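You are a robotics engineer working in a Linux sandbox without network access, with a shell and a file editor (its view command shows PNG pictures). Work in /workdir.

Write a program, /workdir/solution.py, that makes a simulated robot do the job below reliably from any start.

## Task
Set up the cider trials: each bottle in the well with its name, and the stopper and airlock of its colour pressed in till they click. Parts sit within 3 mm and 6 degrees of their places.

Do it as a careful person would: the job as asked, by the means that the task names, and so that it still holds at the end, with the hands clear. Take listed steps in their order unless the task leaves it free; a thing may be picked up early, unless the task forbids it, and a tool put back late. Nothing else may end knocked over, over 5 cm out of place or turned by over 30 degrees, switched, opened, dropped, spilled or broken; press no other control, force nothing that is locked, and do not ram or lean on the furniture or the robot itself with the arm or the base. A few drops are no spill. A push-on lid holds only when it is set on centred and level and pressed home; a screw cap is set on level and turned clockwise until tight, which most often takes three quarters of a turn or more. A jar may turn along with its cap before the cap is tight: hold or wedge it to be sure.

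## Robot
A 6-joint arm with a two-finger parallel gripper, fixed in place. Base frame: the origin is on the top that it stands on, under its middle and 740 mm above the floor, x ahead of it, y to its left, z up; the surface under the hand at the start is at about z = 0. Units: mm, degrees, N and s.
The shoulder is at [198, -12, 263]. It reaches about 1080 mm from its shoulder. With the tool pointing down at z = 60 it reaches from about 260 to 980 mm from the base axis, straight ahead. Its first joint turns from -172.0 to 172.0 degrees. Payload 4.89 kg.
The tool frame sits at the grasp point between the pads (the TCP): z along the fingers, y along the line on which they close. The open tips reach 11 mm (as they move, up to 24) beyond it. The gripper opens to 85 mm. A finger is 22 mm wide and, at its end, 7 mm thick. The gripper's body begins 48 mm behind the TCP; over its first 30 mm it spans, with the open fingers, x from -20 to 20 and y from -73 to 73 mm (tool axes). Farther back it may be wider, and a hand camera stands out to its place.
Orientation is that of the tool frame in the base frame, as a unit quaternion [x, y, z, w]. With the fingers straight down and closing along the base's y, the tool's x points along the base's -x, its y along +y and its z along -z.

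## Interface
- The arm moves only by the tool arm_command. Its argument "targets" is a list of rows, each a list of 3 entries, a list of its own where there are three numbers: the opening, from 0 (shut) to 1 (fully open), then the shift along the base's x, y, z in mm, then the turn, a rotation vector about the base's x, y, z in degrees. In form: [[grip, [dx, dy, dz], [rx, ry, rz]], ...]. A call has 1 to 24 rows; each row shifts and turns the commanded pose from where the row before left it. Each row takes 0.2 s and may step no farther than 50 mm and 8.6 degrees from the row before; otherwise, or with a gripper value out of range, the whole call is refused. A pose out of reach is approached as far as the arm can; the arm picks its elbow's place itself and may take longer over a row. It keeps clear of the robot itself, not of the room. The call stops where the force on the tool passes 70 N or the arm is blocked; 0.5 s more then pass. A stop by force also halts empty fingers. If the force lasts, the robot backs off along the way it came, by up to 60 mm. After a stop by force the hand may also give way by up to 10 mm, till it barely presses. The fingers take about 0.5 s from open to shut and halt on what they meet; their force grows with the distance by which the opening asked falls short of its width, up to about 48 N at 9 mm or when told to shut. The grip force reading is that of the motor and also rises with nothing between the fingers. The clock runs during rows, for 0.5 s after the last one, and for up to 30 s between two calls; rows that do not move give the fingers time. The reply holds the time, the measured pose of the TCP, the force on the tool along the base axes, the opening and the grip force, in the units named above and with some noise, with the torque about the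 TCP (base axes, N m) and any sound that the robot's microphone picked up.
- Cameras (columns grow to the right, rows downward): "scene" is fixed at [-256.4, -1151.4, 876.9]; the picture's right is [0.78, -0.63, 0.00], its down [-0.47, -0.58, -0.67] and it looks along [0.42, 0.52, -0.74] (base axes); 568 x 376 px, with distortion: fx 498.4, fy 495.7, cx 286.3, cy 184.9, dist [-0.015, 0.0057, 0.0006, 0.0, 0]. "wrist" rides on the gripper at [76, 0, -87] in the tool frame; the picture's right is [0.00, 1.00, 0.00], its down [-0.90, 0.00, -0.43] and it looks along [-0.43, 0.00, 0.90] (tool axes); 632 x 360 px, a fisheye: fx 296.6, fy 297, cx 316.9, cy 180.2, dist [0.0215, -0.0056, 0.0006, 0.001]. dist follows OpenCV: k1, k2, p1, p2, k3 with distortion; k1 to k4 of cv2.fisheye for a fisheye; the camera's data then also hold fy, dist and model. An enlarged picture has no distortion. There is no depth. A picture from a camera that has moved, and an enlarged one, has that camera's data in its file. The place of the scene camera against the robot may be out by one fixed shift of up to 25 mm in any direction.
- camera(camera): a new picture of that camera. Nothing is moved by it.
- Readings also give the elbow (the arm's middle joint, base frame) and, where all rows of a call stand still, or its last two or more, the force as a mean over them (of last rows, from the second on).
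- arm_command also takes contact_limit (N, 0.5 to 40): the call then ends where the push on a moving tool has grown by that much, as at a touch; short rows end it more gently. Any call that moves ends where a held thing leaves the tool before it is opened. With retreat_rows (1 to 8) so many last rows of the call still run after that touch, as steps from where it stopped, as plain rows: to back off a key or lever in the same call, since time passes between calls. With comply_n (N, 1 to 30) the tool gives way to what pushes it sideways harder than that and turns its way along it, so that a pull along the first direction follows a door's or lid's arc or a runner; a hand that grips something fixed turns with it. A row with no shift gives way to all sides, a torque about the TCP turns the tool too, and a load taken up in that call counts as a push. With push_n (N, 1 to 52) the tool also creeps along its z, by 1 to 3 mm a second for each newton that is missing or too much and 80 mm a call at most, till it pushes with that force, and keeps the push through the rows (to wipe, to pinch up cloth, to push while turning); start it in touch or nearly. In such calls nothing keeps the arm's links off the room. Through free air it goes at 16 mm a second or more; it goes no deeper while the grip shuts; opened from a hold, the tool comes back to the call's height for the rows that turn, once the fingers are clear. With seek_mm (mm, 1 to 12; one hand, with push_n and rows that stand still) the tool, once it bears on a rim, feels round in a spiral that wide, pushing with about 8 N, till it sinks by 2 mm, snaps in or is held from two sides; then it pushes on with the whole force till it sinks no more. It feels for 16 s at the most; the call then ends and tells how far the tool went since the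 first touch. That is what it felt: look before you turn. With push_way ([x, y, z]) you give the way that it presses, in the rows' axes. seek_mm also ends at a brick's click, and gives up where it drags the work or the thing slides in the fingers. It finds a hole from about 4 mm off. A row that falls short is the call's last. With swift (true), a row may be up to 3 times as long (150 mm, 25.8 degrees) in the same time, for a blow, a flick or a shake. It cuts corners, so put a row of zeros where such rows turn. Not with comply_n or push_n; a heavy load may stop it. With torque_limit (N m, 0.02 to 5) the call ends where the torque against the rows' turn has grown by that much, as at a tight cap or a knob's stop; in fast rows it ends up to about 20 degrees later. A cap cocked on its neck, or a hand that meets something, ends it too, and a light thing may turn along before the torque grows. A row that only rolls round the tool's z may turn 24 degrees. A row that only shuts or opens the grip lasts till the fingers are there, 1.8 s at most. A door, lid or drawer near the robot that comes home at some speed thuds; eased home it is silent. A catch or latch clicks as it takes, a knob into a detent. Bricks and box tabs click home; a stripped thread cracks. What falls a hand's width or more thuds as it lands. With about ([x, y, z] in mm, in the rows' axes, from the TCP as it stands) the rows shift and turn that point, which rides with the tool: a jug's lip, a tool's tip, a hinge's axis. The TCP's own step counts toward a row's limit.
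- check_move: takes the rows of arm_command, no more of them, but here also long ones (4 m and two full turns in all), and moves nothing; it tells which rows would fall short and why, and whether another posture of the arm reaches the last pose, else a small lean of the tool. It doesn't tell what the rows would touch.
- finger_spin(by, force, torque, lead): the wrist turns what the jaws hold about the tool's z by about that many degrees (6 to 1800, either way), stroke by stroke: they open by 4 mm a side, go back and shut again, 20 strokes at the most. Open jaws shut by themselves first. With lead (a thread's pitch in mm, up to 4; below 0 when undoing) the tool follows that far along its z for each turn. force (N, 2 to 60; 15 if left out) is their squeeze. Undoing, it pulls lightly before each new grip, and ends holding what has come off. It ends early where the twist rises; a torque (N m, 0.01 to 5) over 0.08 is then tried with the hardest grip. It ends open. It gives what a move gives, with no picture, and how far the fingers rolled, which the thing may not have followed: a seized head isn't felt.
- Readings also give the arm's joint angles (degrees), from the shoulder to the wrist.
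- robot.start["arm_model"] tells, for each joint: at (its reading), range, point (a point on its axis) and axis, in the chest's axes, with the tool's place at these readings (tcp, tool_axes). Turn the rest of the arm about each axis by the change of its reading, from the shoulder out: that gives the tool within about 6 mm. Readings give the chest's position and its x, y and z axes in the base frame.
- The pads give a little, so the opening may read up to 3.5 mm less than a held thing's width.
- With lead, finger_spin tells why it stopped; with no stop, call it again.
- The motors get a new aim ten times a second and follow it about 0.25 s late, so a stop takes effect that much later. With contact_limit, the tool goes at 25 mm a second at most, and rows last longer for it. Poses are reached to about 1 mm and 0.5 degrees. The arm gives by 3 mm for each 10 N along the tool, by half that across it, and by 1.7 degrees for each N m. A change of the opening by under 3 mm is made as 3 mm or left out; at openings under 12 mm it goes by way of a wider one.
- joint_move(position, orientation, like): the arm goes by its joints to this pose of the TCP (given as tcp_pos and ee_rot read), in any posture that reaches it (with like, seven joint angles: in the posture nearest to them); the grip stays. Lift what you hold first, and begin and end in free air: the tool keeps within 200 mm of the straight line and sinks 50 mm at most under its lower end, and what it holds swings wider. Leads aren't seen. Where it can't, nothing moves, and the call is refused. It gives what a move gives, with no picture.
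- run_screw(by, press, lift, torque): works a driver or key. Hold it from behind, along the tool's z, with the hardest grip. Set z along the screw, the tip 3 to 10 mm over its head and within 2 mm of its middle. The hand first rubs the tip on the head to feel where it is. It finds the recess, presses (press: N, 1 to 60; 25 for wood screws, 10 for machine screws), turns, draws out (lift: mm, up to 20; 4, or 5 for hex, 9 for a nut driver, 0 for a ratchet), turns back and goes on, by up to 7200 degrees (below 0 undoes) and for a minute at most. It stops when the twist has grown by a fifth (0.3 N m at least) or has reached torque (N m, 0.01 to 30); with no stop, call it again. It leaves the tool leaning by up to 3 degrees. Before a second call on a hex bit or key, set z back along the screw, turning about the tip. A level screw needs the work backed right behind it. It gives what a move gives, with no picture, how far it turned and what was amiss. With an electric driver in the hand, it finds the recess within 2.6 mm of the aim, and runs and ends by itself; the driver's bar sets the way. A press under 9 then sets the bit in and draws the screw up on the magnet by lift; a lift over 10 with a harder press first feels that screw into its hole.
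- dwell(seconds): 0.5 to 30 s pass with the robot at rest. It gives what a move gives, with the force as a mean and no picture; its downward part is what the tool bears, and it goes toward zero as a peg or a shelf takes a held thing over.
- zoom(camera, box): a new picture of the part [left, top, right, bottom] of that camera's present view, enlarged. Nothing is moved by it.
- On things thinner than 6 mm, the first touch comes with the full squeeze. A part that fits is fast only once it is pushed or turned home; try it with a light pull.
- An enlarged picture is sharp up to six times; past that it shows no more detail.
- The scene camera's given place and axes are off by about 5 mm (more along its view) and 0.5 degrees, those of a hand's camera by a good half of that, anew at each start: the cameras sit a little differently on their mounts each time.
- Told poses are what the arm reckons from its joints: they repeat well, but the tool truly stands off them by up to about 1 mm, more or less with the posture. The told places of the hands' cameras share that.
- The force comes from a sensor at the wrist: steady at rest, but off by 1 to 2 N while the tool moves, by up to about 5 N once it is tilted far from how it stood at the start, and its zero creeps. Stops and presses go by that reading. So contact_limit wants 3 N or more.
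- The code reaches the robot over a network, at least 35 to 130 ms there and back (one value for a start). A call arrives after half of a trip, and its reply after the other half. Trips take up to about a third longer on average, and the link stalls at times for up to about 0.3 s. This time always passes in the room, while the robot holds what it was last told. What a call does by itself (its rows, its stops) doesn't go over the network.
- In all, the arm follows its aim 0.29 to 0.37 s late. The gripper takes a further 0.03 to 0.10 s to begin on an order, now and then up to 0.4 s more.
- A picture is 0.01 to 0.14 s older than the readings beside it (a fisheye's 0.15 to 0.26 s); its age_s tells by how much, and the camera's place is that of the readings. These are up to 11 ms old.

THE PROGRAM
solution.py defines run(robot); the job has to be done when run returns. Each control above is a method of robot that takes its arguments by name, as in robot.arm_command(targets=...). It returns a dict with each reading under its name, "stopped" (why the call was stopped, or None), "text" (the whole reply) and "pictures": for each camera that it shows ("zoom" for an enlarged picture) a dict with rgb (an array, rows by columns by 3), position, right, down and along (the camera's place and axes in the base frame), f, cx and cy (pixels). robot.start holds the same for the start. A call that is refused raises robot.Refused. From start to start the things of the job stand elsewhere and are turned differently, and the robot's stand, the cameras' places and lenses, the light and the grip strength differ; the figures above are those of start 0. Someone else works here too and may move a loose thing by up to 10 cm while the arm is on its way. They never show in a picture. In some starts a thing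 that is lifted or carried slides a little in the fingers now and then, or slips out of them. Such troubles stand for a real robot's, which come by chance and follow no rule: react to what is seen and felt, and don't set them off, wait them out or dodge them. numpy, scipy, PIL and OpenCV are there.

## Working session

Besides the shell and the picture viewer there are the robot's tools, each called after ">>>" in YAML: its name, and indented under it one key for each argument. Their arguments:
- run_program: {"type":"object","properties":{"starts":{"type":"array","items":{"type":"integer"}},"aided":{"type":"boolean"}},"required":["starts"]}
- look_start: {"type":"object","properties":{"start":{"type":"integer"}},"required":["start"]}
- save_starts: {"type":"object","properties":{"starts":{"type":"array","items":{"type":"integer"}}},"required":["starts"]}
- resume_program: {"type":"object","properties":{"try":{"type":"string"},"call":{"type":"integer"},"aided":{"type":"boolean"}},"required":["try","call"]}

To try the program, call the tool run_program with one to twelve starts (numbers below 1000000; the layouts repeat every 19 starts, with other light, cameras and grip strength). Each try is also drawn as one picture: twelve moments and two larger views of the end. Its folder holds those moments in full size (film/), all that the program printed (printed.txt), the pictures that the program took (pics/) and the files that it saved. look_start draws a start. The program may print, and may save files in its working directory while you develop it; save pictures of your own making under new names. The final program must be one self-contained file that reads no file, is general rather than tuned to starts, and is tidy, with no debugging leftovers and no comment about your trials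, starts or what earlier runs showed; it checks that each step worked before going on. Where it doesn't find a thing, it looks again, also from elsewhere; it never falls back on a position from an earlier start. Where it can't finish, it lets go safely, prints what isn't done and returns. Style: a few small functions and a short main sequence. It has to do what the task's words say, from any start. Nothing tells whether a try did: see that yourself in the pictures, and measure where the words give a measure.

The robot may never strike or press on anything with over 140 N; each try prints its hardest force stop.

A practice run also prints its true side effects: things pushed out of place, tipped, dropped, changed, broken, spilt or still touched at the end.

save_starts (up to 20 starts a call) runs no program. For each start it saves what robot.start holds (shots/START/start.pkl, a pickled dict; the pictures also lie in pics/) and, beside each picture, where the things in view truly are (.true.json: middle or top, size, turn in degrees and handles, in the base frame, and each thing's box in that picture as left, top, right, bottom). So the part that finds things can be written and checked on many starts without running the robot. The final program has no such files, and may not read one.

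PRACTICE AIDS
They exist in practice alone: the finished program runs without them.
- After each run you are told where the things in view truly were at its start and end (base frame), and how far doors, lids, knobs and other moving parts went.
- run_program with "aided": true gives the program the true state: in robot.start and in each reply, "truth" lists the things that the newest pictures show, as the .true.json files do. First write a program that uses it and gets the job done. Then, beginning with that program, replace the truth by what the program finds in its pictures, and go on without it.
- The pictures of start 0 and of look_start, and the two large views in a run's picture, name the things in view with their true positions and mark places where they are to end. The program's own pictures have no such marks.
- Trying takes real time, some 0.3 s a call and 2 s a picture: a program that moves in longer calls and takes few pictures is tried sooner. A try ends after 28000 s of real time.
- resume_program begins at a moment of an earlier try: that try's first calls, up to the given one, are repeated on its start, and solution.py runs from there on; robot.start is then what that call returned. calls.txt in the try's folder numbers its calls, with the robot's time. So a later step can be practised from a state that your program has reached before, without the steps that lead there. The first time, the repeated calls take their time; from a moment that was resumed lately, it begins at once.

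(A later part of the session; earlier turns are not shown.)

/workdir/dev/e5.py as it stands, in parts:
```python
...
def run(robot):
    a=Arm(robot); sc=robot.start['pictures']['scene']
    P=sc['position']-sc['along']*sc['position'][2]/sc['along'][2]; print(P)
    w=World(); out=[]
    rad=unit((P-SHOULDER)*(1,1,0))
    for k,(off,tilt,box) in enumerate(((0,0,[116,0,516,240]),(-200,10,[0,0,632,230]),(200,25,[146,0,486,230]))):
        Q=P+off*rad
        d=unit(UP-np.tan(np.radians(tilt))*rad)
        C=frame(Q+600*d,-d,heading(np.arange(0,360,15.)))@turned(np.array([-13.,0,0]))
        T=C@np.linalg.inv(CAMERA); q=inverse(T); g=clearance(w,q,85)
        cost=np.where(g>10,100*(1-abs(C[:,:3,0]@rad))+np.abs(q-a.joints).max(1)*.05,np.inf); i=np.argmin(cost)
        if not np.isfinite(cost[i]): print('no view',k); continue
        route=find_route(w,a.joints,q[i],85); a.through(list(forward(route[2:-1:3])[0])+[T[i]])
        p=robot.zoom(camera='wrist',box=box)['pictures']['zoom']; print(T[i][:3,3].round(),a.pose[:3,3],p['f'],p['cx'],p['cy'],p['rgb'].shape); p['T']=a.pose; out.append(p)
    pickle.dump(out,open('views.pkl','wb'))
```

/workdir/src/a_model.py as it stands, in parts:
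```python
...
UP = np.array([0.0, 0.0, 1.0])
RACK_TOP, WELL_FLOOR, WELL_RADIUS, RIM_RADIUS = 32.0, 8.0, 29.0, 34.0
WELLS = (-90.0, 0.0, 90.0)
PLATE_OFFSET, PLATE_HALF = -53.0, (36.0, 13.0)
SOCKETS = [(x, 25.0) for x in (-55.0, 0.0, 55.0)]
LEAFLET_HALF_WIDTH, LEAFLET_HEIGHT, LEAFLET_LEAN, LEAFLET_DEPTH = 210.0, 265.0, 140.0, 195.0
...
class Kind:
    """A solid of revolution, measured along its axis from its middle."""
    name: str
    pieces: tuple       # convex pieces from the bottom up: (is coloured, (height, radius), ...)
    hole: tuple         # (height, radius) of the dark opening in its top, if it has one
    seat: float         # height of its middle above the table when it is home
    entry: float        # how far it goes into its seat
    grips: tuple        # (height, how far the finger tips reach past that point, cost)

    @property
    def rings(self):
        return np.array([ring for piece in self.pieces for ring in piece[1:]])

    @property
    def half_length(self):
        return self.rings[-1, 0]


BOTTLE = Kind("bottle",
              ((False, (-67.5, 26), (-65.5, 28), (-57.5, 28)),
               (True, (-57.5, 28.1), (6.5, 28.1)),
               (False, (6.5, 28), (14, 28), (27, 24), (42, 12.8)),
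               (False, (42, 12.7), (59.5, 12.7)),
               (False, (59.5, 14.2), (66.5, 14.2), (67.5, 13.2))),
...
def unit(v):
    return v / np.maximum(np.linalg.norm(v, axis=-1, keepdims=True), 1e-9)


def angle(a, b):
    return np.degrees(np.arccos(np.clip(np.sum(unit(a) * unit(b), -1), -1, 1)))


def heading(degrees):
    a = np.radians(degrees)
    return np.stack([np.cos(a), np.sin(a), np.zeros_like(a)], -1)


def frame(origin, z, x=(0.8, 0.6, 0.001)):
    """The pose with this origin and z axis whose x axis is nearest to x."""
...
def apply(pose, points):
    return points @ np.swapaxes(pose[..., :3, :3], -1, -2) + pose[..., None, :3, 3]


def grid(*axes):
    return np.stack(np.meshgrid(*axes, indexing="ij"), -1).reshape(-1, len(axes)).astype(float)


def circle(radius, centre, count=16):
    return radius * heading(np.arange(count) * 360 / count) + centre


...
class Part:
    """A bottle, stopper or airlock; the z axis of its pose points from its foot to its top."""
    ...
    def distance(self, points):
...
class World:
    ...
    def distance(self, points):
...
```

View /workdir/dev/t.png

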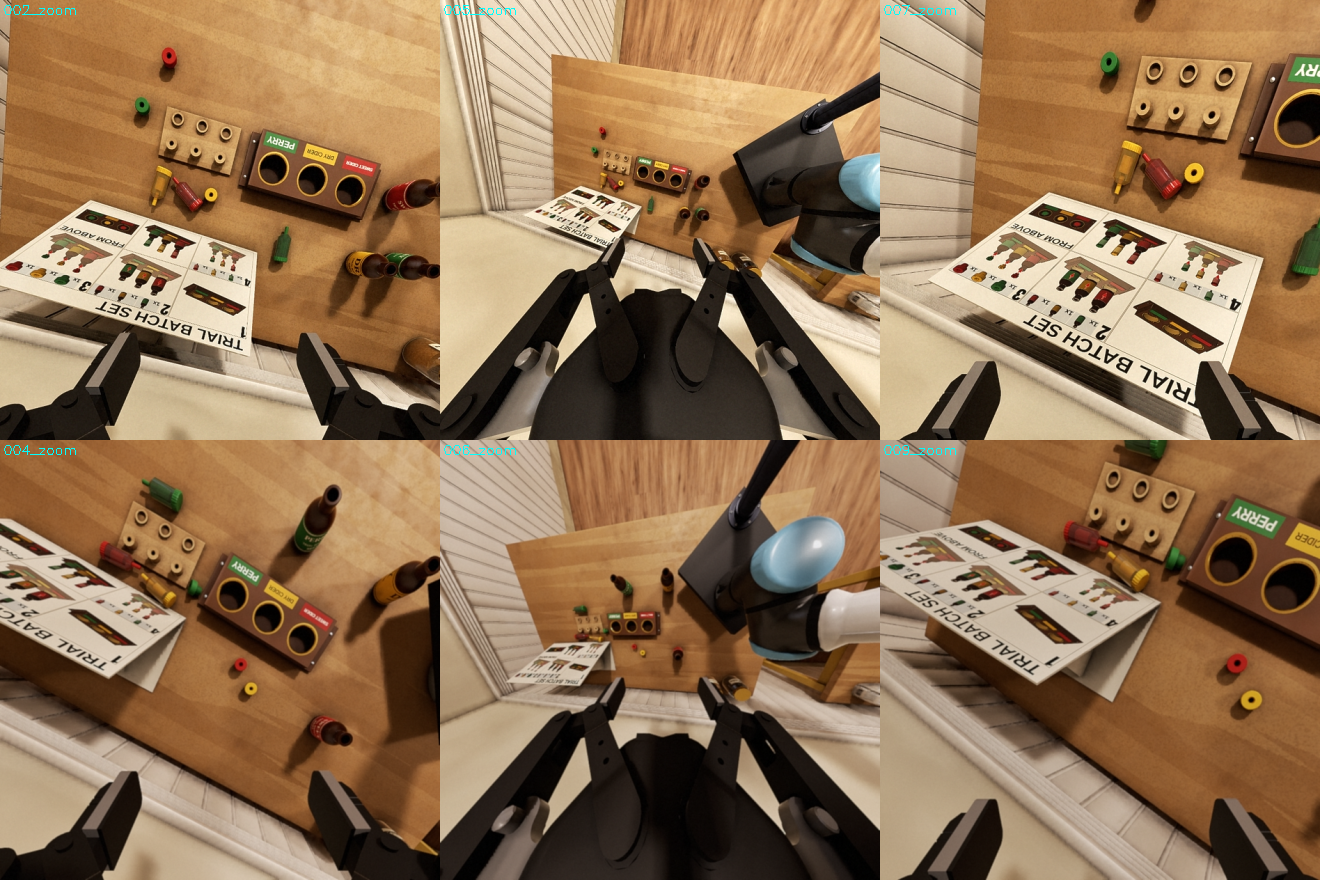

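```bash
cd /workdir; cat > src/b_vision.py <<'E'


# ---------------------------------------------------------------- pictures

def ramp(value, low, high):
    return np.clip((value - low) / (high - low), 0, 1)


def blur(image, sigma):
    return cv2.GaussianBlur(image, (0, 0), sigma)


def wood_tone(rgb):
    """Logarithm of the table's colour, from a picture that the table fills for the most part."""
    logs = np.log(rgb.reshape(-1, 3) + 6.0)
    green, blue = logs[:, 1] - logs[:, 0], logs[:, 2] - logs[:, 0]
    return np.median(logs[(blue < -0.5) & (green > 0.55 * blue) & (logs[:, 0] > 4.2)], 0)


def colour_maps(rgb, wood):
    """Maps of what each pixel looks like, judged against the wood so that the light doesn't matter."""
    logs = np.log(blur(rgb.astype(np.float32), 0.7) + 6)
    green, blue = logs[..., 1] - logs[..., 0], logs[..., 2] - logs[..., 0]
    wood_green, wood_blue = (wood[1:] - wood[0]).astype(np.float32)
    hue = green - blue * wood_green / wood_blue
    light = logs[..., 1] - np.float32(wood[1])
    lit = ramp(logs.max(-1), 2.9, 3.4)
    greenish = ramp(green, -0.16, -0.02)
    maps = {"red": ramp(-hue, 0.24, 0.42) * ramp(-green / (0.1 + abs(blue)), 0.58, 0.7) * lit,
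            "yellow": ramp(hue, 0.07, 0.2) * (1 - greenish) * ramp(-blue, 0.45, 0.8) * lit,
            "green": ramp(hue, 0.1, 0.25) * greenish * ramp(logs[..., 1], 2.5, 3.0),
            "white": ramp(blue / wood_blue, 0.62, 0.45) * ramp(light, -0.3, 0.0),
            "dark": ramp(light, -0.35, -0.9), "light": light}
    woody = ramp(abs(hue), 0.14, 0.08) * ramp(blue / wood_blue, 0.5, 0.65)
    maps["coloured"] = np.maximum.reduce([maps[colour] for colour in COLOURS])
    maps["knobbly"] = ramp(blur(np.maximum(light - blur(light, 2.5), 0) * cv2.erode(woody, None), 3), 0.01, 0.06)
    return maps


class View:
    """An undistorted picture and the place that it was taken from."""

    def __init__(self, picture, wood=None, mount=np.eye(4), free_below=np.inf):
        self.rgb, self.focal = picture["rgb"], picture["f"]
        self.middle = np.array([picture["cx"], picture["cy"]])
        self.told = frame(np.asarray(picture["position"]), picture["along"], picture["right"])
        self.mount = mount
        self.maps = colour_maps(self.rgb, wood_tone(self.rgb) if wood is None else wood)
        self.size = np.array([self.rgb.shape[1], min(self.rgb.shape[0], self.middle[1] + free_below * self.focal)])

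    @property
    def eye(self):
        return (self.told @ self.mount)[:3, 3]

    def project(self, points):
        pose = self.told @ self.mount
        local = (points - pose[:3, 3]) @ pose[:3, :3]
        return self.middle + self.focal * local[..., :2] / np.maximum(local[..., 2:], 1)

    def shows(self, pixels):
        return np.all((pixels >= 0) & (pixels < self.size - 1), -1)

    def sample(self, name, points):
        """The map's values at these points, and whether the picture shows them."""
        pixels = self.project(points)
        seen = self.shows(pixels)
        column, row = np.moveaxis(np.where(seen[..., None], pixels + 0.5, 0).astype(int), -1, 0)
        return self.maps[name][row, column] * seen, seen


def mean_over(views, name, points):
    values, seen = np.sum([view.sample(name, points) for view in views], 0)
    return values / np.maximum(seen, 1)


# ---------------------------------------------------------------- searching pictures for a shape

def best_guesses(score, guesses, spread, count):
    """Climbs from the best distinct guesses (rows of place and direction); gives them best first."""
    marks = np.concatenate([score(batch) for batch in np.array_split(guesses, len(guesses) // 4000 + 1)])
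    starts = []
    while len(starts) < count and marks.max() > -np.inf:
        starts.append(guesses[np.argmax(marks)])
        alike = (np.linalg.norm(guesses[:, :3] - starts[-1][:3], axis=1) < 3 * spread[0])
        marks[alike & (guesses[:, 3:] @ starts[-1][3:] > 0.6)] = -np.inf
    best, random = np.array(starts), np.random.default_rng(0)
    for step in 0.78 ** np.arange(10):
        trials = best[:, None] + step * np.array(spread) * random.normal(size=(len(best), 60, 6))
        trials[:, 0], trials[..., 3:] = best, unit(trials[..., 3:])
        marks = score(trials.reshape(-1, 6)).reshape(len(best), -1)
        best = trials[np.arange(len(best)), marks.argmax(1)]
    order = np.argsort(-marks.max(1))
    return best[order], marks.max(1)[order]


def plate_points(x):
    return grid(x + np.array([-32, -16, 0, 16, 32]), PLATE_OFFSET + np.array([-9, 9]), [RACK_TOP])


def leaflet_points(across, up):
    return grid(across, up) @ np.array([[1, 0, 0], [0, LEAFLET_LEAN / LEAFLET_HEIGHT, 1]])


# Looks of the fixtures in their own frames: (map, weight, points).
LOOKS = {
    "rack": [("coloured", 1.0, np.vstack([plate_points(x) for x in WELLS])),
             ("coloured", -0.7, grid((-133, -45, 45, 133), (-53, -25, 25), [RACK_TOP])),
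             ("dark", 0.5, np.vstack([circle(16, (x, 0, RACK_TOP), 5) for x in WELLS])),
             ("white", -1.0, grid((-110, -40, 40, 110), (-100, 75), [0]))],
    "leaflet": [("white", 0.6, leaflet_points(np.linspace(-203, 203, 12), (6, 60, 130, 200, 255))),
                ("white", 0.4, leaflet_points(np.linspace(-204, 204, 14), [5])),
                ("white", -0.6, grid(np.linspace(-200, 200, 12), (-6, -25), [0])),
                ("white", -0.4, leaflet_points((-230, -216, 216, 230), (5, 25, 50)))],
    "board": [("knobbly", 0.7, np.array([(x, s * y, z) for x, y in SOCKETS for s, z in ((1, 26), (-1, 12))])),
              ("knobbly", -0.3, grid((-115, -60, 0, 60, 115), (-75, 75), [0])),
              ("light", 0.5, np.vstack([circle(9, (x, y, 26), 5) for x, y in SOCKETS])),
              ("light", 0.3, np.vstack([circle(11.5, (x, -y, 12), 5) for x, y in SOCKETS])),
              ("dark", 0.5, np.array([(x, y, 25) for x, y in SOCKETS])),
              ("dark", -0.6, grid((-80, -27, 27, 80), (-45, 0, 45), [6]))],
}


def find_fixture(name, views, around, span, step):
    """The pose of the rack, the leaflet or the board near a point, and how well it matches."""
    def score(guesses, looks=LOOKS[name]):
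        poses = frame(guesses[:, :3], UP, guesses[:, 3:])
        return sum(weight * mean_over(views, look, apply(poses, points)).mean(1) for look, weight, points in looks)

    reach = np.arange(-span, span + 1, step)
    spots = grid(around[0] + reach, around[1] + reach, [0], np.arange(0, 360, 10))
    guesses = np.hstack([spots[:, :3], heading(spots[:, 3])])
    look, _, points = LOOKS[name][0]
    rough = score(guesses, [(look, 1, points[::len(points) // 6])])
    best, marks = best_guesses(score, guesses[np.argsort(-rough)[:6000]], (step / 2, step / 2, 0, 0.07, 0.07, 0), 16)
    return frame(best[0, :3], UP, best[0, 3:]), marks[0]


def well_colours(views, rack):
    """Which well has which name, told by the colour of its plate."""
    match = {(colour, x): mean_over(views, colour, apply(rack, plate_points(x))).mean()
             for colour in COLOURS for x in WELLS}
    order = max(itertools.permutations(WELLS), key=lambda xs: sum(match[pair] for pair in zip(COLOURS, xs)))
    return dict(zip(COLOURS, order))


@lru_cache
def stencils(kind):
    """For each 10 degrees of viewing angle: points and weights, + on the part's colour and - beside it."""
    size, count, random = 100, 70, np.random.default_rng(0)
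    points, weights = np.zeros((19, 2 * count, 3)), np.zeros((19, 2 * count))
    discs = [(h, np.interp(h, *np.transpose(rings)), 1 + coloured) for coloured, *rings in kind.pieces
             for h in np.arange(rings[0][0], rings[-1][0], 0.5)]
    discs += [(kind.half_length, kind.hole[1], 1)] if kind.hole else []
    for index, view_angle in enumerate(np.radians(np.arange(0, 181, 10))):
        cos, sin = np.cos(view_angle), np.sin(view_angle)
        paint, depth = np.zeros((2, 2 * size, 2 * size), np.float32)
        for h, r, value in sorted(discs, key=lambda disc: disc[0] * cos):
            for image, grow, fill in ((paint, 0, value), (depth, 7, h * cos)):
                axes = (round(r * abs(cos) + grow), round(r + grow))
                cv2.ellipse(image, (round(size + h * sin), size), axes, 0, 0, 360, float(fill), -1)
        inside = cv2.erode((paint == 2).astype(np.uint8), None) > 0
        gap = cv2.distanceTransform((paint != 2).astype(np.uint8), cv2.DIST_L2, 3)
        if inside.sum() > 150:
            rows, columns = np.hstack([np.array(np.nonzero(area))[:, random.choice(area.sum(), count, False)]
                                       for area in (inside, (gap > 1) & (gap < 6.5))])
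            points[index] = np.column_stack([columns - size, rows - size, depth[rows, columns]])
            weights[index] = np.repeat([1, -1], count) / count
    return points, weights


def lowest_point(kind, centres, axes):
    heights, radii = kind.rings.T
    upright = axes[:, 2:]
    return centres[:, 2] + (heights * upright - radii * np.sqrt(np.maximum(1 - upright ** 2, 0))).min(1)


def likeness(kind, colour, views, guesses):
    """How well a part at each guess would explain the colour in the pictures, 1 at the most."""
    points, weights = stencils(kind)
    centres, axes = guesses[:, :3], guesses[:, 3:]
    total, count = 0, 0.25
    for view in views:
        toward = unit(view.eye - centres)
        index = np.round(angle(toward, axes) / 10).astype(int)
        values, seen = view.sample(colour, apply(frame(centres, toward, axes + 1e-4), points[index]))
        counts = (seen.mean(1) > 0.9) & (weights[index, 0] > 0)
        total, count = total + counts * np.sum(values * weights[index], 1), count + counts
    return total / count


def resting_guesses(kind, spots):
    """Each spot with the part upright, upside down, leaning and lying in all directions."""
    tilts = (0, 90) if kind is BOTTLE else (0, 50, 90, 130, 180)
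    axes = np.array([np.sin(np.radians(tilt)) * heading(yaw) + np.cos(np.radians(tilt)) * UP
                     for tilt in tilts for yaw in (np.arange(0.0, 360, 30) if tilt % 180 else np.zeros(1))])
    guesses = np.hstack([np.repeat(spots, len(axes), 0), np.tile(axes, (len(spots), 1))])
    floor = lowest_point(kind, guesses[:, :3], guesses[:, 3:])
    return guesses[(floor > -8) & (floor < RACK_TOP + 8)]


def find_part(kind, colour, views, world, around, span):
    """Likely places of a part near a point, best first, each with its mark."""
    def score(guesses):
        floor = lowest_point(kind, guesses[:, :3], guesses[:, 3:])
        intrusion = np.maximum(kind.rings[:, 1].max() - 4 - world.distance(guesses[:, :3]), 0)
        return likeness(kind, colour, views, guesses) - 0.03 * intrusion - 0.002 * floor.clip(0) + 0.02 * floor.clip(None, 0)

    step = 10 if kind is BOTTLE else 7
    reach = np.arange(-span, span + 1, step)
    spots = grid(around[0] + reach, around[1] + reach, (28, 42, 60) if kind is BOTTLE else (15, 25, 36, 48))
    spots = spots[mean_over(views, colour, spots) > 0.4]
    spots = spots[world.distance(spots) > 8]
    guesses = resting_guesses(kind, spots)
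    if kind is BOTTLE:
        guesses = np.vstack([guesses, resting_guesses(kind, spots * (1, 1, 0) + kind.half_length * UP)])
    if not len(guesses):
        return []
    best, marks = best_guesses(score, guesses, (5, 5, 3, 0.2, 0.2, 0.2), 8)
    return [(Part(kind, colour, frame(guess[:3], guess[3:])), mark) for guess, mark in zip(best, marks)]
E
cat > dev/lib.py <<'E'
import sys,pickle,json,glob,time,os
src=''.join(open(f).read() for f in sorted(glob.glob('/workdir/src/[a-z]_*.py')))
exec(compile(src,'solution_all','exec'))
np.set_printoptions(precision=2,suppress=True,linewidth=200)
S=[s for s in range(19) if s!=11]
def truth(s):
    T={}
    for cam in ['scene','wrist']:
        for t in json.load(open(f'/workdir/shots/{s}/pics/000_{cam}.true.json'))['things']: T[t['name']]=t
    return T
NAMES={'red bottle':'sweet cider bottle','yellow bottle':'dry cider bottle','green bottle':'perry bottle'}
def dots(im,view,P,col,r=1):
    for u in view.project(P): cv2.circle(im,(int(u[0]*16),int(u[1]*16)),r*16,col,-1,cv2.LINE_AA,4)
def mosaic(ims,cols,out='/workdir/dev/t.png',H=None):
    if H: ims=[cv2.resize(i,(i.shape[1]*H//i.shape[0],H),interpolation=cv2.INTER_AREA) for i in ims]
    h=max(i.shape[0] for i in ims); w=max(i.shape[1] for i in ims)
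    ims=[cv2.copyMakeBorder(i,0,h-i.shape[0],0,w-i.shape[1],0) for i in ims]
    while len(ims)%cols: ims.append(np.zeros_like(ims[0]))
    cv2.imwrite(out,np.vstack([np.hstack(ims[i:i+cols]) for i in range(0,len(ims),cols)])[:,:,::-1])
E
cat > dev/t_scene.py <<'E'
from lib import *
ims=[]
for s in S:
    sc=pickle.load(open(f'shots/{s}/start.pkl','rb'))['pictures']['scene']; P=sc['position']-sc['along']*sc['position'][2]/sc['along'][2]
    v=View(sc); t=time.time()
    R,m=find_fixture('rack',[v],P,400,14); t1=time.time()-t
    Lf,m2=find_fixture('leaflet',[v],R[:3,3],500,20); 
    tr=truth(s).get('leaflet')
    print(s,R[:2,3],round(np.degrees(np.arctan2(R[1,0],R[0,0]))),round(m,2),well_colours([v],R),'| leaf',(Lf@[0,96,0,1])[:2],round(np.degrees(np.arctan2(Lf[1,0],Lf[0,0]))),round(m2,2),tr and (tr['centre'],tr['yaw']),(np.linalg.inv(R)@Lf)[:2,3],round(t1,1),round(time.time()-t,1))
    im=sc['rgb'].copy()
    for n,T in (('rack',R),('leaflet',Lf)):
        for _,w,p in LOOKS[n]: dots(im,v,apply(T,p),(0,255,255) if w>0 else (255,0,255))
    ims.append(im)
mosaic(ims[::3],3)
E
python3 dev/t_scene.py
```

```text
0 [ 147.44 -550.27] -90 1.5 {'red': -90.0, 'yellow': 0.0, 'green': 90.0} | leaf [ 408.91 -866.85] -89 0.94 None [318.89 163.15] 0.2 0.3
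1 [ 238.93 -505.13] -89 1.29 {'red': -90.0, 'yellow': 0.0, 'green': 90.0} | leaf [ 510.   -726.86] -89 0.96 ([528.0, -727.0, 133.0], -88.0) [226.1  171.78] 0.1 0.3
2 [ 206.87 -423.21] -96 1.08 {'red': -90.0, 'yellow': 0.0, 'green': 90.0} | leaf [ 465.1  -770.72] -91 0.9 ([472.0, -752.0, 133.0], -91.0) [324.92 200.11] 0.1 0.3
3 [ 493.76 -284.12] -45 1.5 {'red': -90.0, 'yellow': 0.0, 'green': 90.0} | leaf [ 866.39 -258.54] -45 0.91 None [245.92 185.93] 0.2 0.3
4 [ 244.18 -505.81] -89 1.5 {'red': -90.0, 'yellow': 0.0, 'green': 90.0} | leaf [ 517.48 -750.17] -87 0.81 None [250.81 174.35] 0.1 0.3
5 [ 293.84 -430.4 ] -86 1.24 {'red': -90.0, 'yellow': 0.0, 'green': 90.0} | leaf [ 568.51 -630.16] -94 0.94 None [204.39 166.12] 0.1 0.3
6 [ 204.78 -619.04] -90 1.5 {'red': -90.0, 'yellow': 0.0, 'green': 90.0} | leaf [ 488.53 -869.31] -92 0.93 None [247.5  185.98] 0.1 0.3
7 [ 137.91 -560.9 ] -89 1.39 {'red': -90.0, 'yellow': 0.0, 'green': 90.0} | leaf [ 375.5  -871.83] -91 0.97 None [310.07 138.16] 0.1 0.3
8 [ 298.26 -574.7 ] -90 1.34 {'red': -90.0, 'yellow': 0.0, 'green': 90.0} | leaf [ 543.56 -850.32] -92 0.94 None [271.69 150.55] 0.1 0.3
9 [ 165.8  -602.93] -90 1.49 {'red': -90.0, 'yellow': 0.0, 'green': 90.0} | leaf [ 427.49 -920.58] -86 0.94 None [325.14 163.72] 0.1 0.3
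10 [ 188.15 -412.4 ] -90 1.44 {'red': -90.0, 'yellow': 0.0, 'green': 90.0} | leaf [ 410.78 -753.35] -92 0.91 None [337.2  129.25] 0.2 0.3
12 [ 152.59 -549.22] -91 1.47 {'red': -90.0, 'yellow': 0.0, 'green': 90.0} | leaf [ 359.41 -852.89] -79 0.83 None [320.65 115.56] 0.1 0.3
13 [ 254.65 -465.92] -91 1.11 {'red': -90.0, 'yellow': 0.0, 'green': 90.0} | leaf [ 515.21 -731.12] -97 0.74 None [250.29 169.93] 0.1 0.3
14 [ 439.  -300.1] -45 1.5 {'red': -90.0, 'yellow': 0.0, 'green': 90.0} | leaf [ 818.09 -305.7 ] -46 0.92 ([854.0, -321.0, 133.0], -47.0) [270.63 167.89] 0.1 0.3
15 [ 304.08 -467.53] -90 1.26 {'red': -90.0, 'yellow': 0.0, 'green': 90.0} | leaf [ 551.04 -704.21] -88 0.93 None [241.1  149.34] 0.1 0.3
16 [ 456.2 -250.2] -45 1.5 {'red': -90.0, 'yellow': 0.0, 'green': 90.0} | leaf [ 876.99 -399.02] -44 0.74 None [405.04  94.35] 0.1 0.3
17 [ 541.44 -254.33] -45 1.5 {'red': -90.0, 'yellow': 0.0, 'green': 90.0} | leaf [ 947.69 -291.14] -42 0.94 None [318.45 163.93] 0.2 0.3
18 [ 412.25 -209.33] -44 1.42 {'red': -90.0, 'yellow': 0.0, 'green': 90.0} | leaf [ 829.01 -249.15] -48 0.95 ([853.0, -249.0, 133.0], -49.0) [321.35 163.15] 0.1 0.3
```

```bash
cd /workdir; ls; ls src dev runs; cat src/a_model.py
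```

```text
dev
pics
runs
shots
solution.py
src
start0
dev:
base.py
c1.py
c2.py
e1.py
e2.py
e3.py
e4.py
e5.py
lib.py
m1.py
m2.py
m3.py
m_scene0.png
m_scene1.png
m_scene2.png
m_wrist0.png
m_wrist1.png
m_wrist2.png
mont.py
rect.py
t.png
t2.png
t_kin.py
t_scene.py
tile.py

runs:
002_start1
003_start1
004_start1
005_start1
006_start1
007_start1
008_start1
009_start1
010_start0
010_start14
010_start16

src:
a_model.py
b_vision.py
"""Set up the cider trials: bottles into their wells, then the stoppers, then the airlocks.

Every part is a solid of revolution.  It is found by its colour and outline in pictures of the
hand camera, taken with a grasp that suits both its place and its seat, measured again in the
fingers, and put in by touch.  Units are mm, degrees and N; poses are 4 x 4 matrices.
"""
import itertools
from dataclasses import dataclass, replace
from functools import lru_cache

import cv2
import numpy as np
from scipy.optimize import least_squares
from scipy.spatial.transform import Rotation

# ---------------------------------------------------------------- the things of the job

COLOURS = ("red", "yellow", "green")
UP = np.array([0.0, 0.0, 1.0])

RACK_TOP, WELL_FLOOR, WELL_RADIUS, RIM_RADIUS = 32.0, 8.0, 29.0, 34.0
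WELLS = (-90.0, 0.0, 90.0)
PLATE_OFFSET, PLATE_HALF = -53.0, (36.0, 13.0)
SOCKETS = [(x, 25.0) for x in (-55.0, 0.0, 55.0)]
LEAFLET_HALF_WIDTH, LEAFLET_HEIGHT, LEAFLET_LEAN, LEAFLET_DEPTH = 210.0, 265.0, 140.0, 195.0


@dataclass(frozen=True)
class Kind:
    """A solid of revolution, measured along its axis from its middle."""
    name: str
    pieces: tuple       # convex pieces from the bottom up: (is coloured, (height, radius), ...)
    hole: tuple         # (height, radius) of the dark opening in its top, if it has one
    seat: float         # height of its middle above the table when it is home
    entry: float        # how far it goes into its seat
    grips: tuple        # (height, how far the finger tips reach past that point, cost)

    @property
    def rings(self):
        return np.array([ring for piece in self.pieces for ring in piece[1:]])

    @property
    def half_length(self):
        return self.rings[-1, 0]


BOTTLE = Kind("bottle",
              ((False, (-67.5, 26), (-65.5, 28), (-57.5, 28)),
               (True, (-57.5, 28.1), (6.5, 28.1)),
               (False, (6.5, 28), (14, 28), (27, 24), (42, 12.8)),
               (False, (42, 12.7), (59.5, 12.7)),
               (False, (59.5, 14.2), (66.5, 14.2), (67.5, 13.2))),
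              hole=(66.5, 9.0), seat=75.5, entry=24.0, grips=((62, 14, 0),))
STOPPER = Kind("stopper",
               ((True, (-13, 7.5), (-9, 8.6), (1, 8.9)),
                (True, (1, 14.1), (12, 14.1), (13, 13.1))),
               hole=(11.5, 4.1), seat=142.0, entry=14.0, grips=((7, 5, 0),))
AIRLOCK = Kind("airlock",
               ((True, (-42, 2.7), (-40.5, 3.85), (-24, 3.85)),
                (True, (-24, 7), (-16, 15.5), (30, 15.5)),
                (True, (30, 16.9), (40, 16.9), (42, 15.3))),
               hole=(), seat=179.0, entry=18.0, grips=((10, 10, 0),))
KINDS = (BOTTLE, STOPPER, AIRLOCK)


class Trouble(Exception):
    """A step did not work out."""


# ---------------------------------------------------------------- geometry

def unit(v):
    return v / np.maximum(np.linalg.norm(v, axis=-1, keepdims=True), 1e-9)


def angle(a, b):
    return np.degrees(np.arccos(np.clip(np.sum(unit(a) * unit(b), -1), -1, 1)))


def heading(degrees):
    a = np.radians(degrees)
    return np.stack([np.cos(a), np.sin(a), np.zeros_like(a)], -1)


def frame(origin, z, x=(0.8, 0.6, 0.001)):
    """The pose with this origin and z axis whose x axis is nearest to x."""
    origin, z, x = np.broadcast_arrays(origin, unit(np.asarray(z, float)), x)
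    y = unit(np.cross(z, x))
    pose = np.zeros(z.shape[:-1] + (4, 4))
    pose[..., :3, :] = np.stack([np.cross(y, z), y, z, origin], -1)
    pose[..., 3, 3] = 1
    return pose


def turned(rotvec):
    pose = np.tile(np.eye(4), np.shape(rotvec)[:-1] + (1, 1))
    pose[..., :3, :3] = Rotation.from_rotvec(rotvec, degrees=True).as_matrix()
    return pose


def shifted(pose, shift):
    shift = np.asarray(shift, float)
    moved = pose + np.zeros(shift.shape[:-1] + (1, 1))
    moved[..., :3, 3] += shift
    return moved


def apply(pose, points):
    return points @ np.swapaxes(pose[..., :3, :3], -1, -2) + pose[..., None, :3, 3]


def grid(*axes):
    return np.stack(np.meshgrid(*axes, indexing="ij"), -1).reshape(-1, len(axes)).astype(float)


def circle(radius, centre, count=16):
    return radius * heading(np.arange(count) * 360 / count) + centre


def box_distance(points, low, high):
    out = np.maximum(np.subtract(low, points), points - high)
    return np.linalg.norm(np.maximum(out, 0), axis=-1) + np.minimum(out.max(-1), 0)


def round_distance(height, radial, rings):
    """Distance to a convex solid of revolution, from cylinder coordinates."""
    heights, radii = np.transpose(rings)
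    along = np.maximum(heights[0] - height, height - heights[-1])
    across = radial - np.interp(height, heights, radii)
    return np.hypot(np.maximum(along, 0), np.maximum(across, 0)) + np.minimum(np.maximum(along, across), 0)


@dataclass(frozen=True, eq=False)
class Part:
    """A bottle, stopper or airlock; the z axis of its pose points from its foot to its top."""
    kind: Kind
    colour: str
    pose: np.ndarray

    def __str__(self):
        return f"{self.colour} {self.kind.name}"

    @property
    def key(self):
        return self.kind, self.colour

    @property
    def centre(self):
        return self.pose[:3, 3]

    @property
    def axis(self):
        return self.pose[:3, 2]

    def at(self, pose):
        return replace(self, pose=pose)

    def surface(self):
        heights = np.linspace(-1, 1, int(self.kind.half_length / 6) + 2) * self.kind.half_length
        radii = np.interp(heights, *self.kind.rings.T)
        return apply(self.pose, np.vstack([circle(r, h * UP, 8) for h, r in zip(heights, radii)]))

    def distance(self, points):
        offset = points - self.centre
        span = np.linalg.norm(offset, axis=-1)
        distance = span - self.kind.half_length - 8
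        near = distance < 80
        height = offset[near] @ self.axis
        radial = np.sqrt(np.maximum(span[near] ** 2 - height ** 2, 0))
        distance[near] = np.min([round_distance(height, radial, p[1:]) for p in self.kind.pieces], 0)
        return distance


def rack_distance(p):
    block = box_distance(p, (-135, -70, -50), (135, 45, RACK_TOP))
    flange = box_distance(p, (-150, -70, -50), (150, 45, 6))
    from_well = np.hypot(np.min([abs(p[..., 0] - x) for x in WELLS], 0), p[..., 1])
    well = np.minimum(WELL_RADIUS - from_well, p[..., 2] - WELL_FLOOR)
    return np.minimum(np.maximum(block, well), flange)


def board_distance(p):
    radial = np.hypot(np.min([abs(p[..., 0] - x) for x, _ in SOCKETS], 0), abs(p[..., 1]) - SOCKETS[0][1])
    top = np.where(p[..., 1] > 0, 26, 12)
    boss = round_distance(p[..., 2] - top, radial, ((-50, 13), (0, 13)))
    return np.minimum(box_distance(p, (-85, -50, -50), (85, 50, 6)), boss)


def leaflet_distance(p):
    """The leaflet leans back towards +y from its front edge; the wall lies behind it."""
    face = (p[..., 2] * LEAFLET_LEAN - p[..., 1] * LEAFLET_HEIGHT) / np.hypot(LEAFLET_LEAN, LEAFLET_HEIGHT)
    box = box_distance(p, (-LEAFLET_HALF_WIDTH, 0, -50), (LEAFLET_HALF_WIDTH, LEAFLET_DEPTH, LEAFLET_HEIGHT))
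    return np.minimum(np.maximum(face, box) - 4, LEAFLET_DEPTH + 20 - p[..., 1])


def stand_distance(p):
    mast = np.hypot(p[..., 0] + 85, p[..., 1] + 175) - 38
    return np.minimum(mast, box_distance(p, (-135, -240, -50), (150, 115, 100)))


class World:
    """What is known to stand on the table."""
    SHAPES = {"rack": rack_distance, "board": board_distance, "leaflet": leaflet_distance}

    def __init__(self, fixtures=(), parts=(), wells=()):
        self.fixtures, self.parts, self.wells = dict(fixtures), dict(parts), dict(wells)

    def changed(self, add=(), drop=()):
        parts = {**self.parts, **{part.key: part for part in add}}
        gone = [part.key for part in drop]
        return World(self.fixtures, {k: p for k, p in parts.items() if k not in gone}, self.wells)

    def home(self, kind, colour):
        well = apply(self.fixtures["rack"], np.array([[self.wells[colour], 0, kind.seat]]))[0]
        return Part(kind, colour, frame(well, UP))

    def distance(self, points):
        distance = np.minimum(points[..., 2], stand_distance(points))
        for name, pose in self.fixtures.items():
            distance = np.minimum(distance, self.SHAPES[name]((points - pose[:3, 3]) @ pose[:3, :3]))
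        for part in self.parts.values():
            distance = np.minimum(distance, part.distance(points))
        return distance


# ---------------------------------------------------------------- the arm's shape and reach

SHOULDER = np.array([60.0, 0.0, 263.0])
UPPER_ARM, FOREARM, SIDE_OFFSET, WRIST_LINK, TOOL_LENGTH = 425.0, 392.0, 134.0, 100.0, 242.0
JOINT_RANGE = np.array([[-165, -60, 8, -60, 20, -170], [165, 108, 157, 265, 160, 170]], float)
CAMERA = frame(np.array([76.0, 0.0, -87.0]), (-0.43, 0.0, 0.903), (0.0, 1.0, 0.0))
TIP, FULL_OPENING = 24.0, 85.0


def forward(joints):
    """The tool's pose, and the arm as balls (centres, radii), for these joint angles."""
    q = np.radians(np.moveaxis(joints, -1, 0))[..., None]
    out = heading(joints[..., 0])
    side = np.cross(UP, out)
    pitch = q[1] + q[2] - q[3]
    elbow = SHOULDER + UPPER_ARM * (np.sin(q[1]) * out + np.cos(q[1]) * UP)
    wrist = elbow + FOREARM * (np.sin(q[1] + q[2]) * out + np.cos(q[1] + q[2]) * UP)
    link = np.cos(pitch) * out - np.sin(pitch) * UP
    z = np.cos(q[4]) * side + np.sin(q[4]) * np.cross(side, link)
    x = -np.cos(q[5]) * link - np.sin(q[5]) * np.cross(z, link)
    knee = wrist + SIDE_OFFSET * side
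    hub = knee + WRIST_LINK * link
    balls = [(elbow + (wrist - elbow) * t + 7 * side, 42) for t in np.linspace(0.1, 1, 10)]
    balls += [(elbow + y * side, 60) for y in (15, 80, 145)]
    balls += [(elbow + (SHOULDER - elbow) * t + 138 * side, 56) for t in (0.15, 0.3, 0.45)]
    balls += [(wrist - 12 * side, 46), (wrist + 65 * side, 44), (knee - 18 * link, 48), (knee + 45 * link, 44),
              (hub - 18 * z, 48), (hub + 45 * z, 44)]
    centres, radii = zip(*balls)
    return frame(hub + TOOL_LENGTH * z, z, x), np.stack(centres, -2), np.array(radii, float)


def inverse(pose):
    """The joint angles for tool poses, in the posture that the arm starts in; NaN if out of reach."""
    x, y, z, tcp = np.moveaxis(pose[..., :3, :], -1, 0)
    hub = tcp - TOOL_LENGTH * z - SHOULDER
    with np.errstate(invalid="ignore"):
        pan = np.arctan2(hub[..., 1], hub[..., 0]) - np.arcsin(SIDE_OFFSET / np.hypot(hub[..., 0], hub[..., 1]))
        out = heading(np.degrees(pan))
        pitch = np.arctan2(-np.sum(z * out, -1), -z[..., 2])
        link = np.cos(pitch)[..., None] * out - np.sin(pitch)[..., None] * UP
        wrist = hub - WRIST_LINK * link
        ahead, height = np.sum(wrist * out, -1), wrist[..., 2]
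        bend = np.arccos((ahead ** 2 + height ** 2 - UPPER_ARM ** 2 - FOREARM ** 2) / (2 * UPPER_ARM * FOREARM))
        lift = np.arctan2(ahead, height) - np.arctan2(FOREARM * np.sin(bend), UPPER_ARM + FOREARM * np.cos(bend))
        swing = np.arccos(np.sum(z * np.cross(UP, out), -1))
    roll = np.arctan2(np.sum(y * link, -1), -np.sum(x * link, -1))
    joints = np.degrees(np.stack([pan, lift, bend, lift + bend - pitch, swing, roll], -1))
    valid = np.all((joints > JOINT_RANGE[0]) & (joints < JOINT_RANGE[1]), -1) & (ahead > 140)
    return np.where(valid[..., None], joints, np.nan)


def tip_reach(opening):
    return np.interp(opening, (28, 42, 56, FULL_OPENING), (TIP, 23, 20.5, 11))


def hand_balls(opening):
    """The hand as rows of (x, y, z, radius) in the tool frame, a margin included for its bulk."""
    inner, tip = opening / 2, tip_reach(opening)
    finger = np.vstack([grid((-11, -4, 4, 11), (inner, inner + 7.5), tip - np.array([0, 8, 18, 28, 37]), [0]),
                        grid((-7, 7), [inner + 13], tip - np.array([6, 18, 30]), [0]),
                        grid((-6, 6), [inner + 15], [tip - 48], [15]),
                        [[0, inner / 2 + 38, -48, 15], [0, inner / 5 + 52, -70, 15], [0, 20, -72, 26]]])
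    body = [[82, 0, -97, 28], [55, 0, -112, 14], [0, 0, -105, 42], [0, 0, -135, 42], [0, 0, -165, 44],
            [-38, 0, -92, 20], [-38, 0, -115, 20]]
    return np.vstack([body, finger, finger * (1, -1, 1, 1)])


def clearance(world, joints, opening, held=None):
    """Least gap between the world and the arm, the hand and what it holds; -inf where out of reach."""
    gaps = np.full(joints.shape[:-1], -np.inf)
    valid = ~np.isnan(joints[..., 0])
    tool, centres, radii = forward(joints[valid])
    balls = hand_balls(opening)
    if held is not None:
        balls = np.vstack([balls, np.pad(held.surface(), ((0, 0), (0, 1)))])
    hand = apply(tool, balls[:, :3])
    camera_to_forearm = np.linalg.norm(hand[:, :1] - centres[:, :10], axis=-1).min(-1) - 75
    gaps[valid] = np.minimum.reduce([(world.distance(hand) - balls[:, 3]).min(-1), camera_to_forearm,
                                     (world.distance(centres) - radii - 6).min(-1)])
    return gaps


def between(start, end, step):
    count = int(np.abs(end - start).max() / step) + 2
    return np.linspace(start, end, count)


def raised(joints, lift):
    """The posture with the hand higher by about this much, leaning as before."""
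    pose = forward(joints)[0]
    inward = unit((SHOULDER - pose[:3, 3]) * (1, 1, 0))
    options = inverse(shifted(pose, lift * UP + np.outer((0, 25, 50, 100, 160, -50, -100), inward)))
    return next((q for q in options if not np.isnan(q[0])), joints)


def find_route(world, start, goal, opening, held=None):
    """Postures that lead from start to goal well clear of everything, or None."""
    ends = clearance(world, np.array([start, goal]), opening, held)
    lifts = sorted(itertools.product((0, 60, 130, 210, 300), repeat=2), key=sum)
    for wanted, (first, last) in itertools.product((25, 8), lifts):
        corners = [start, raised(start, first), raised(goal, last), goal]
        for middle in ([], [np.clip((corners[1] + corners[2]) / 2, (-100, -5, 50, 60, 50, -170), 170)]):
            stops = corners[:2] + middle + corners[2:]
            route = np.vstack([between(a, b, 2.0)[1:] for a, b in zip(stops, stops[1:])])
            travel = np.cumsum(np.abs(np.diff(route, axis=0, prepend=[start])).max(1))
            needed = np.minimum.reduce([ends[0] - 3 + 1.5 * travel, ends[1] - 3 + 1.5 * (travel[-1] - travel),
                                        np.full(len(route), wanted)])
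            if np.all(clearance(world, route, opening, held) >= needed):
                return route
    return None
```

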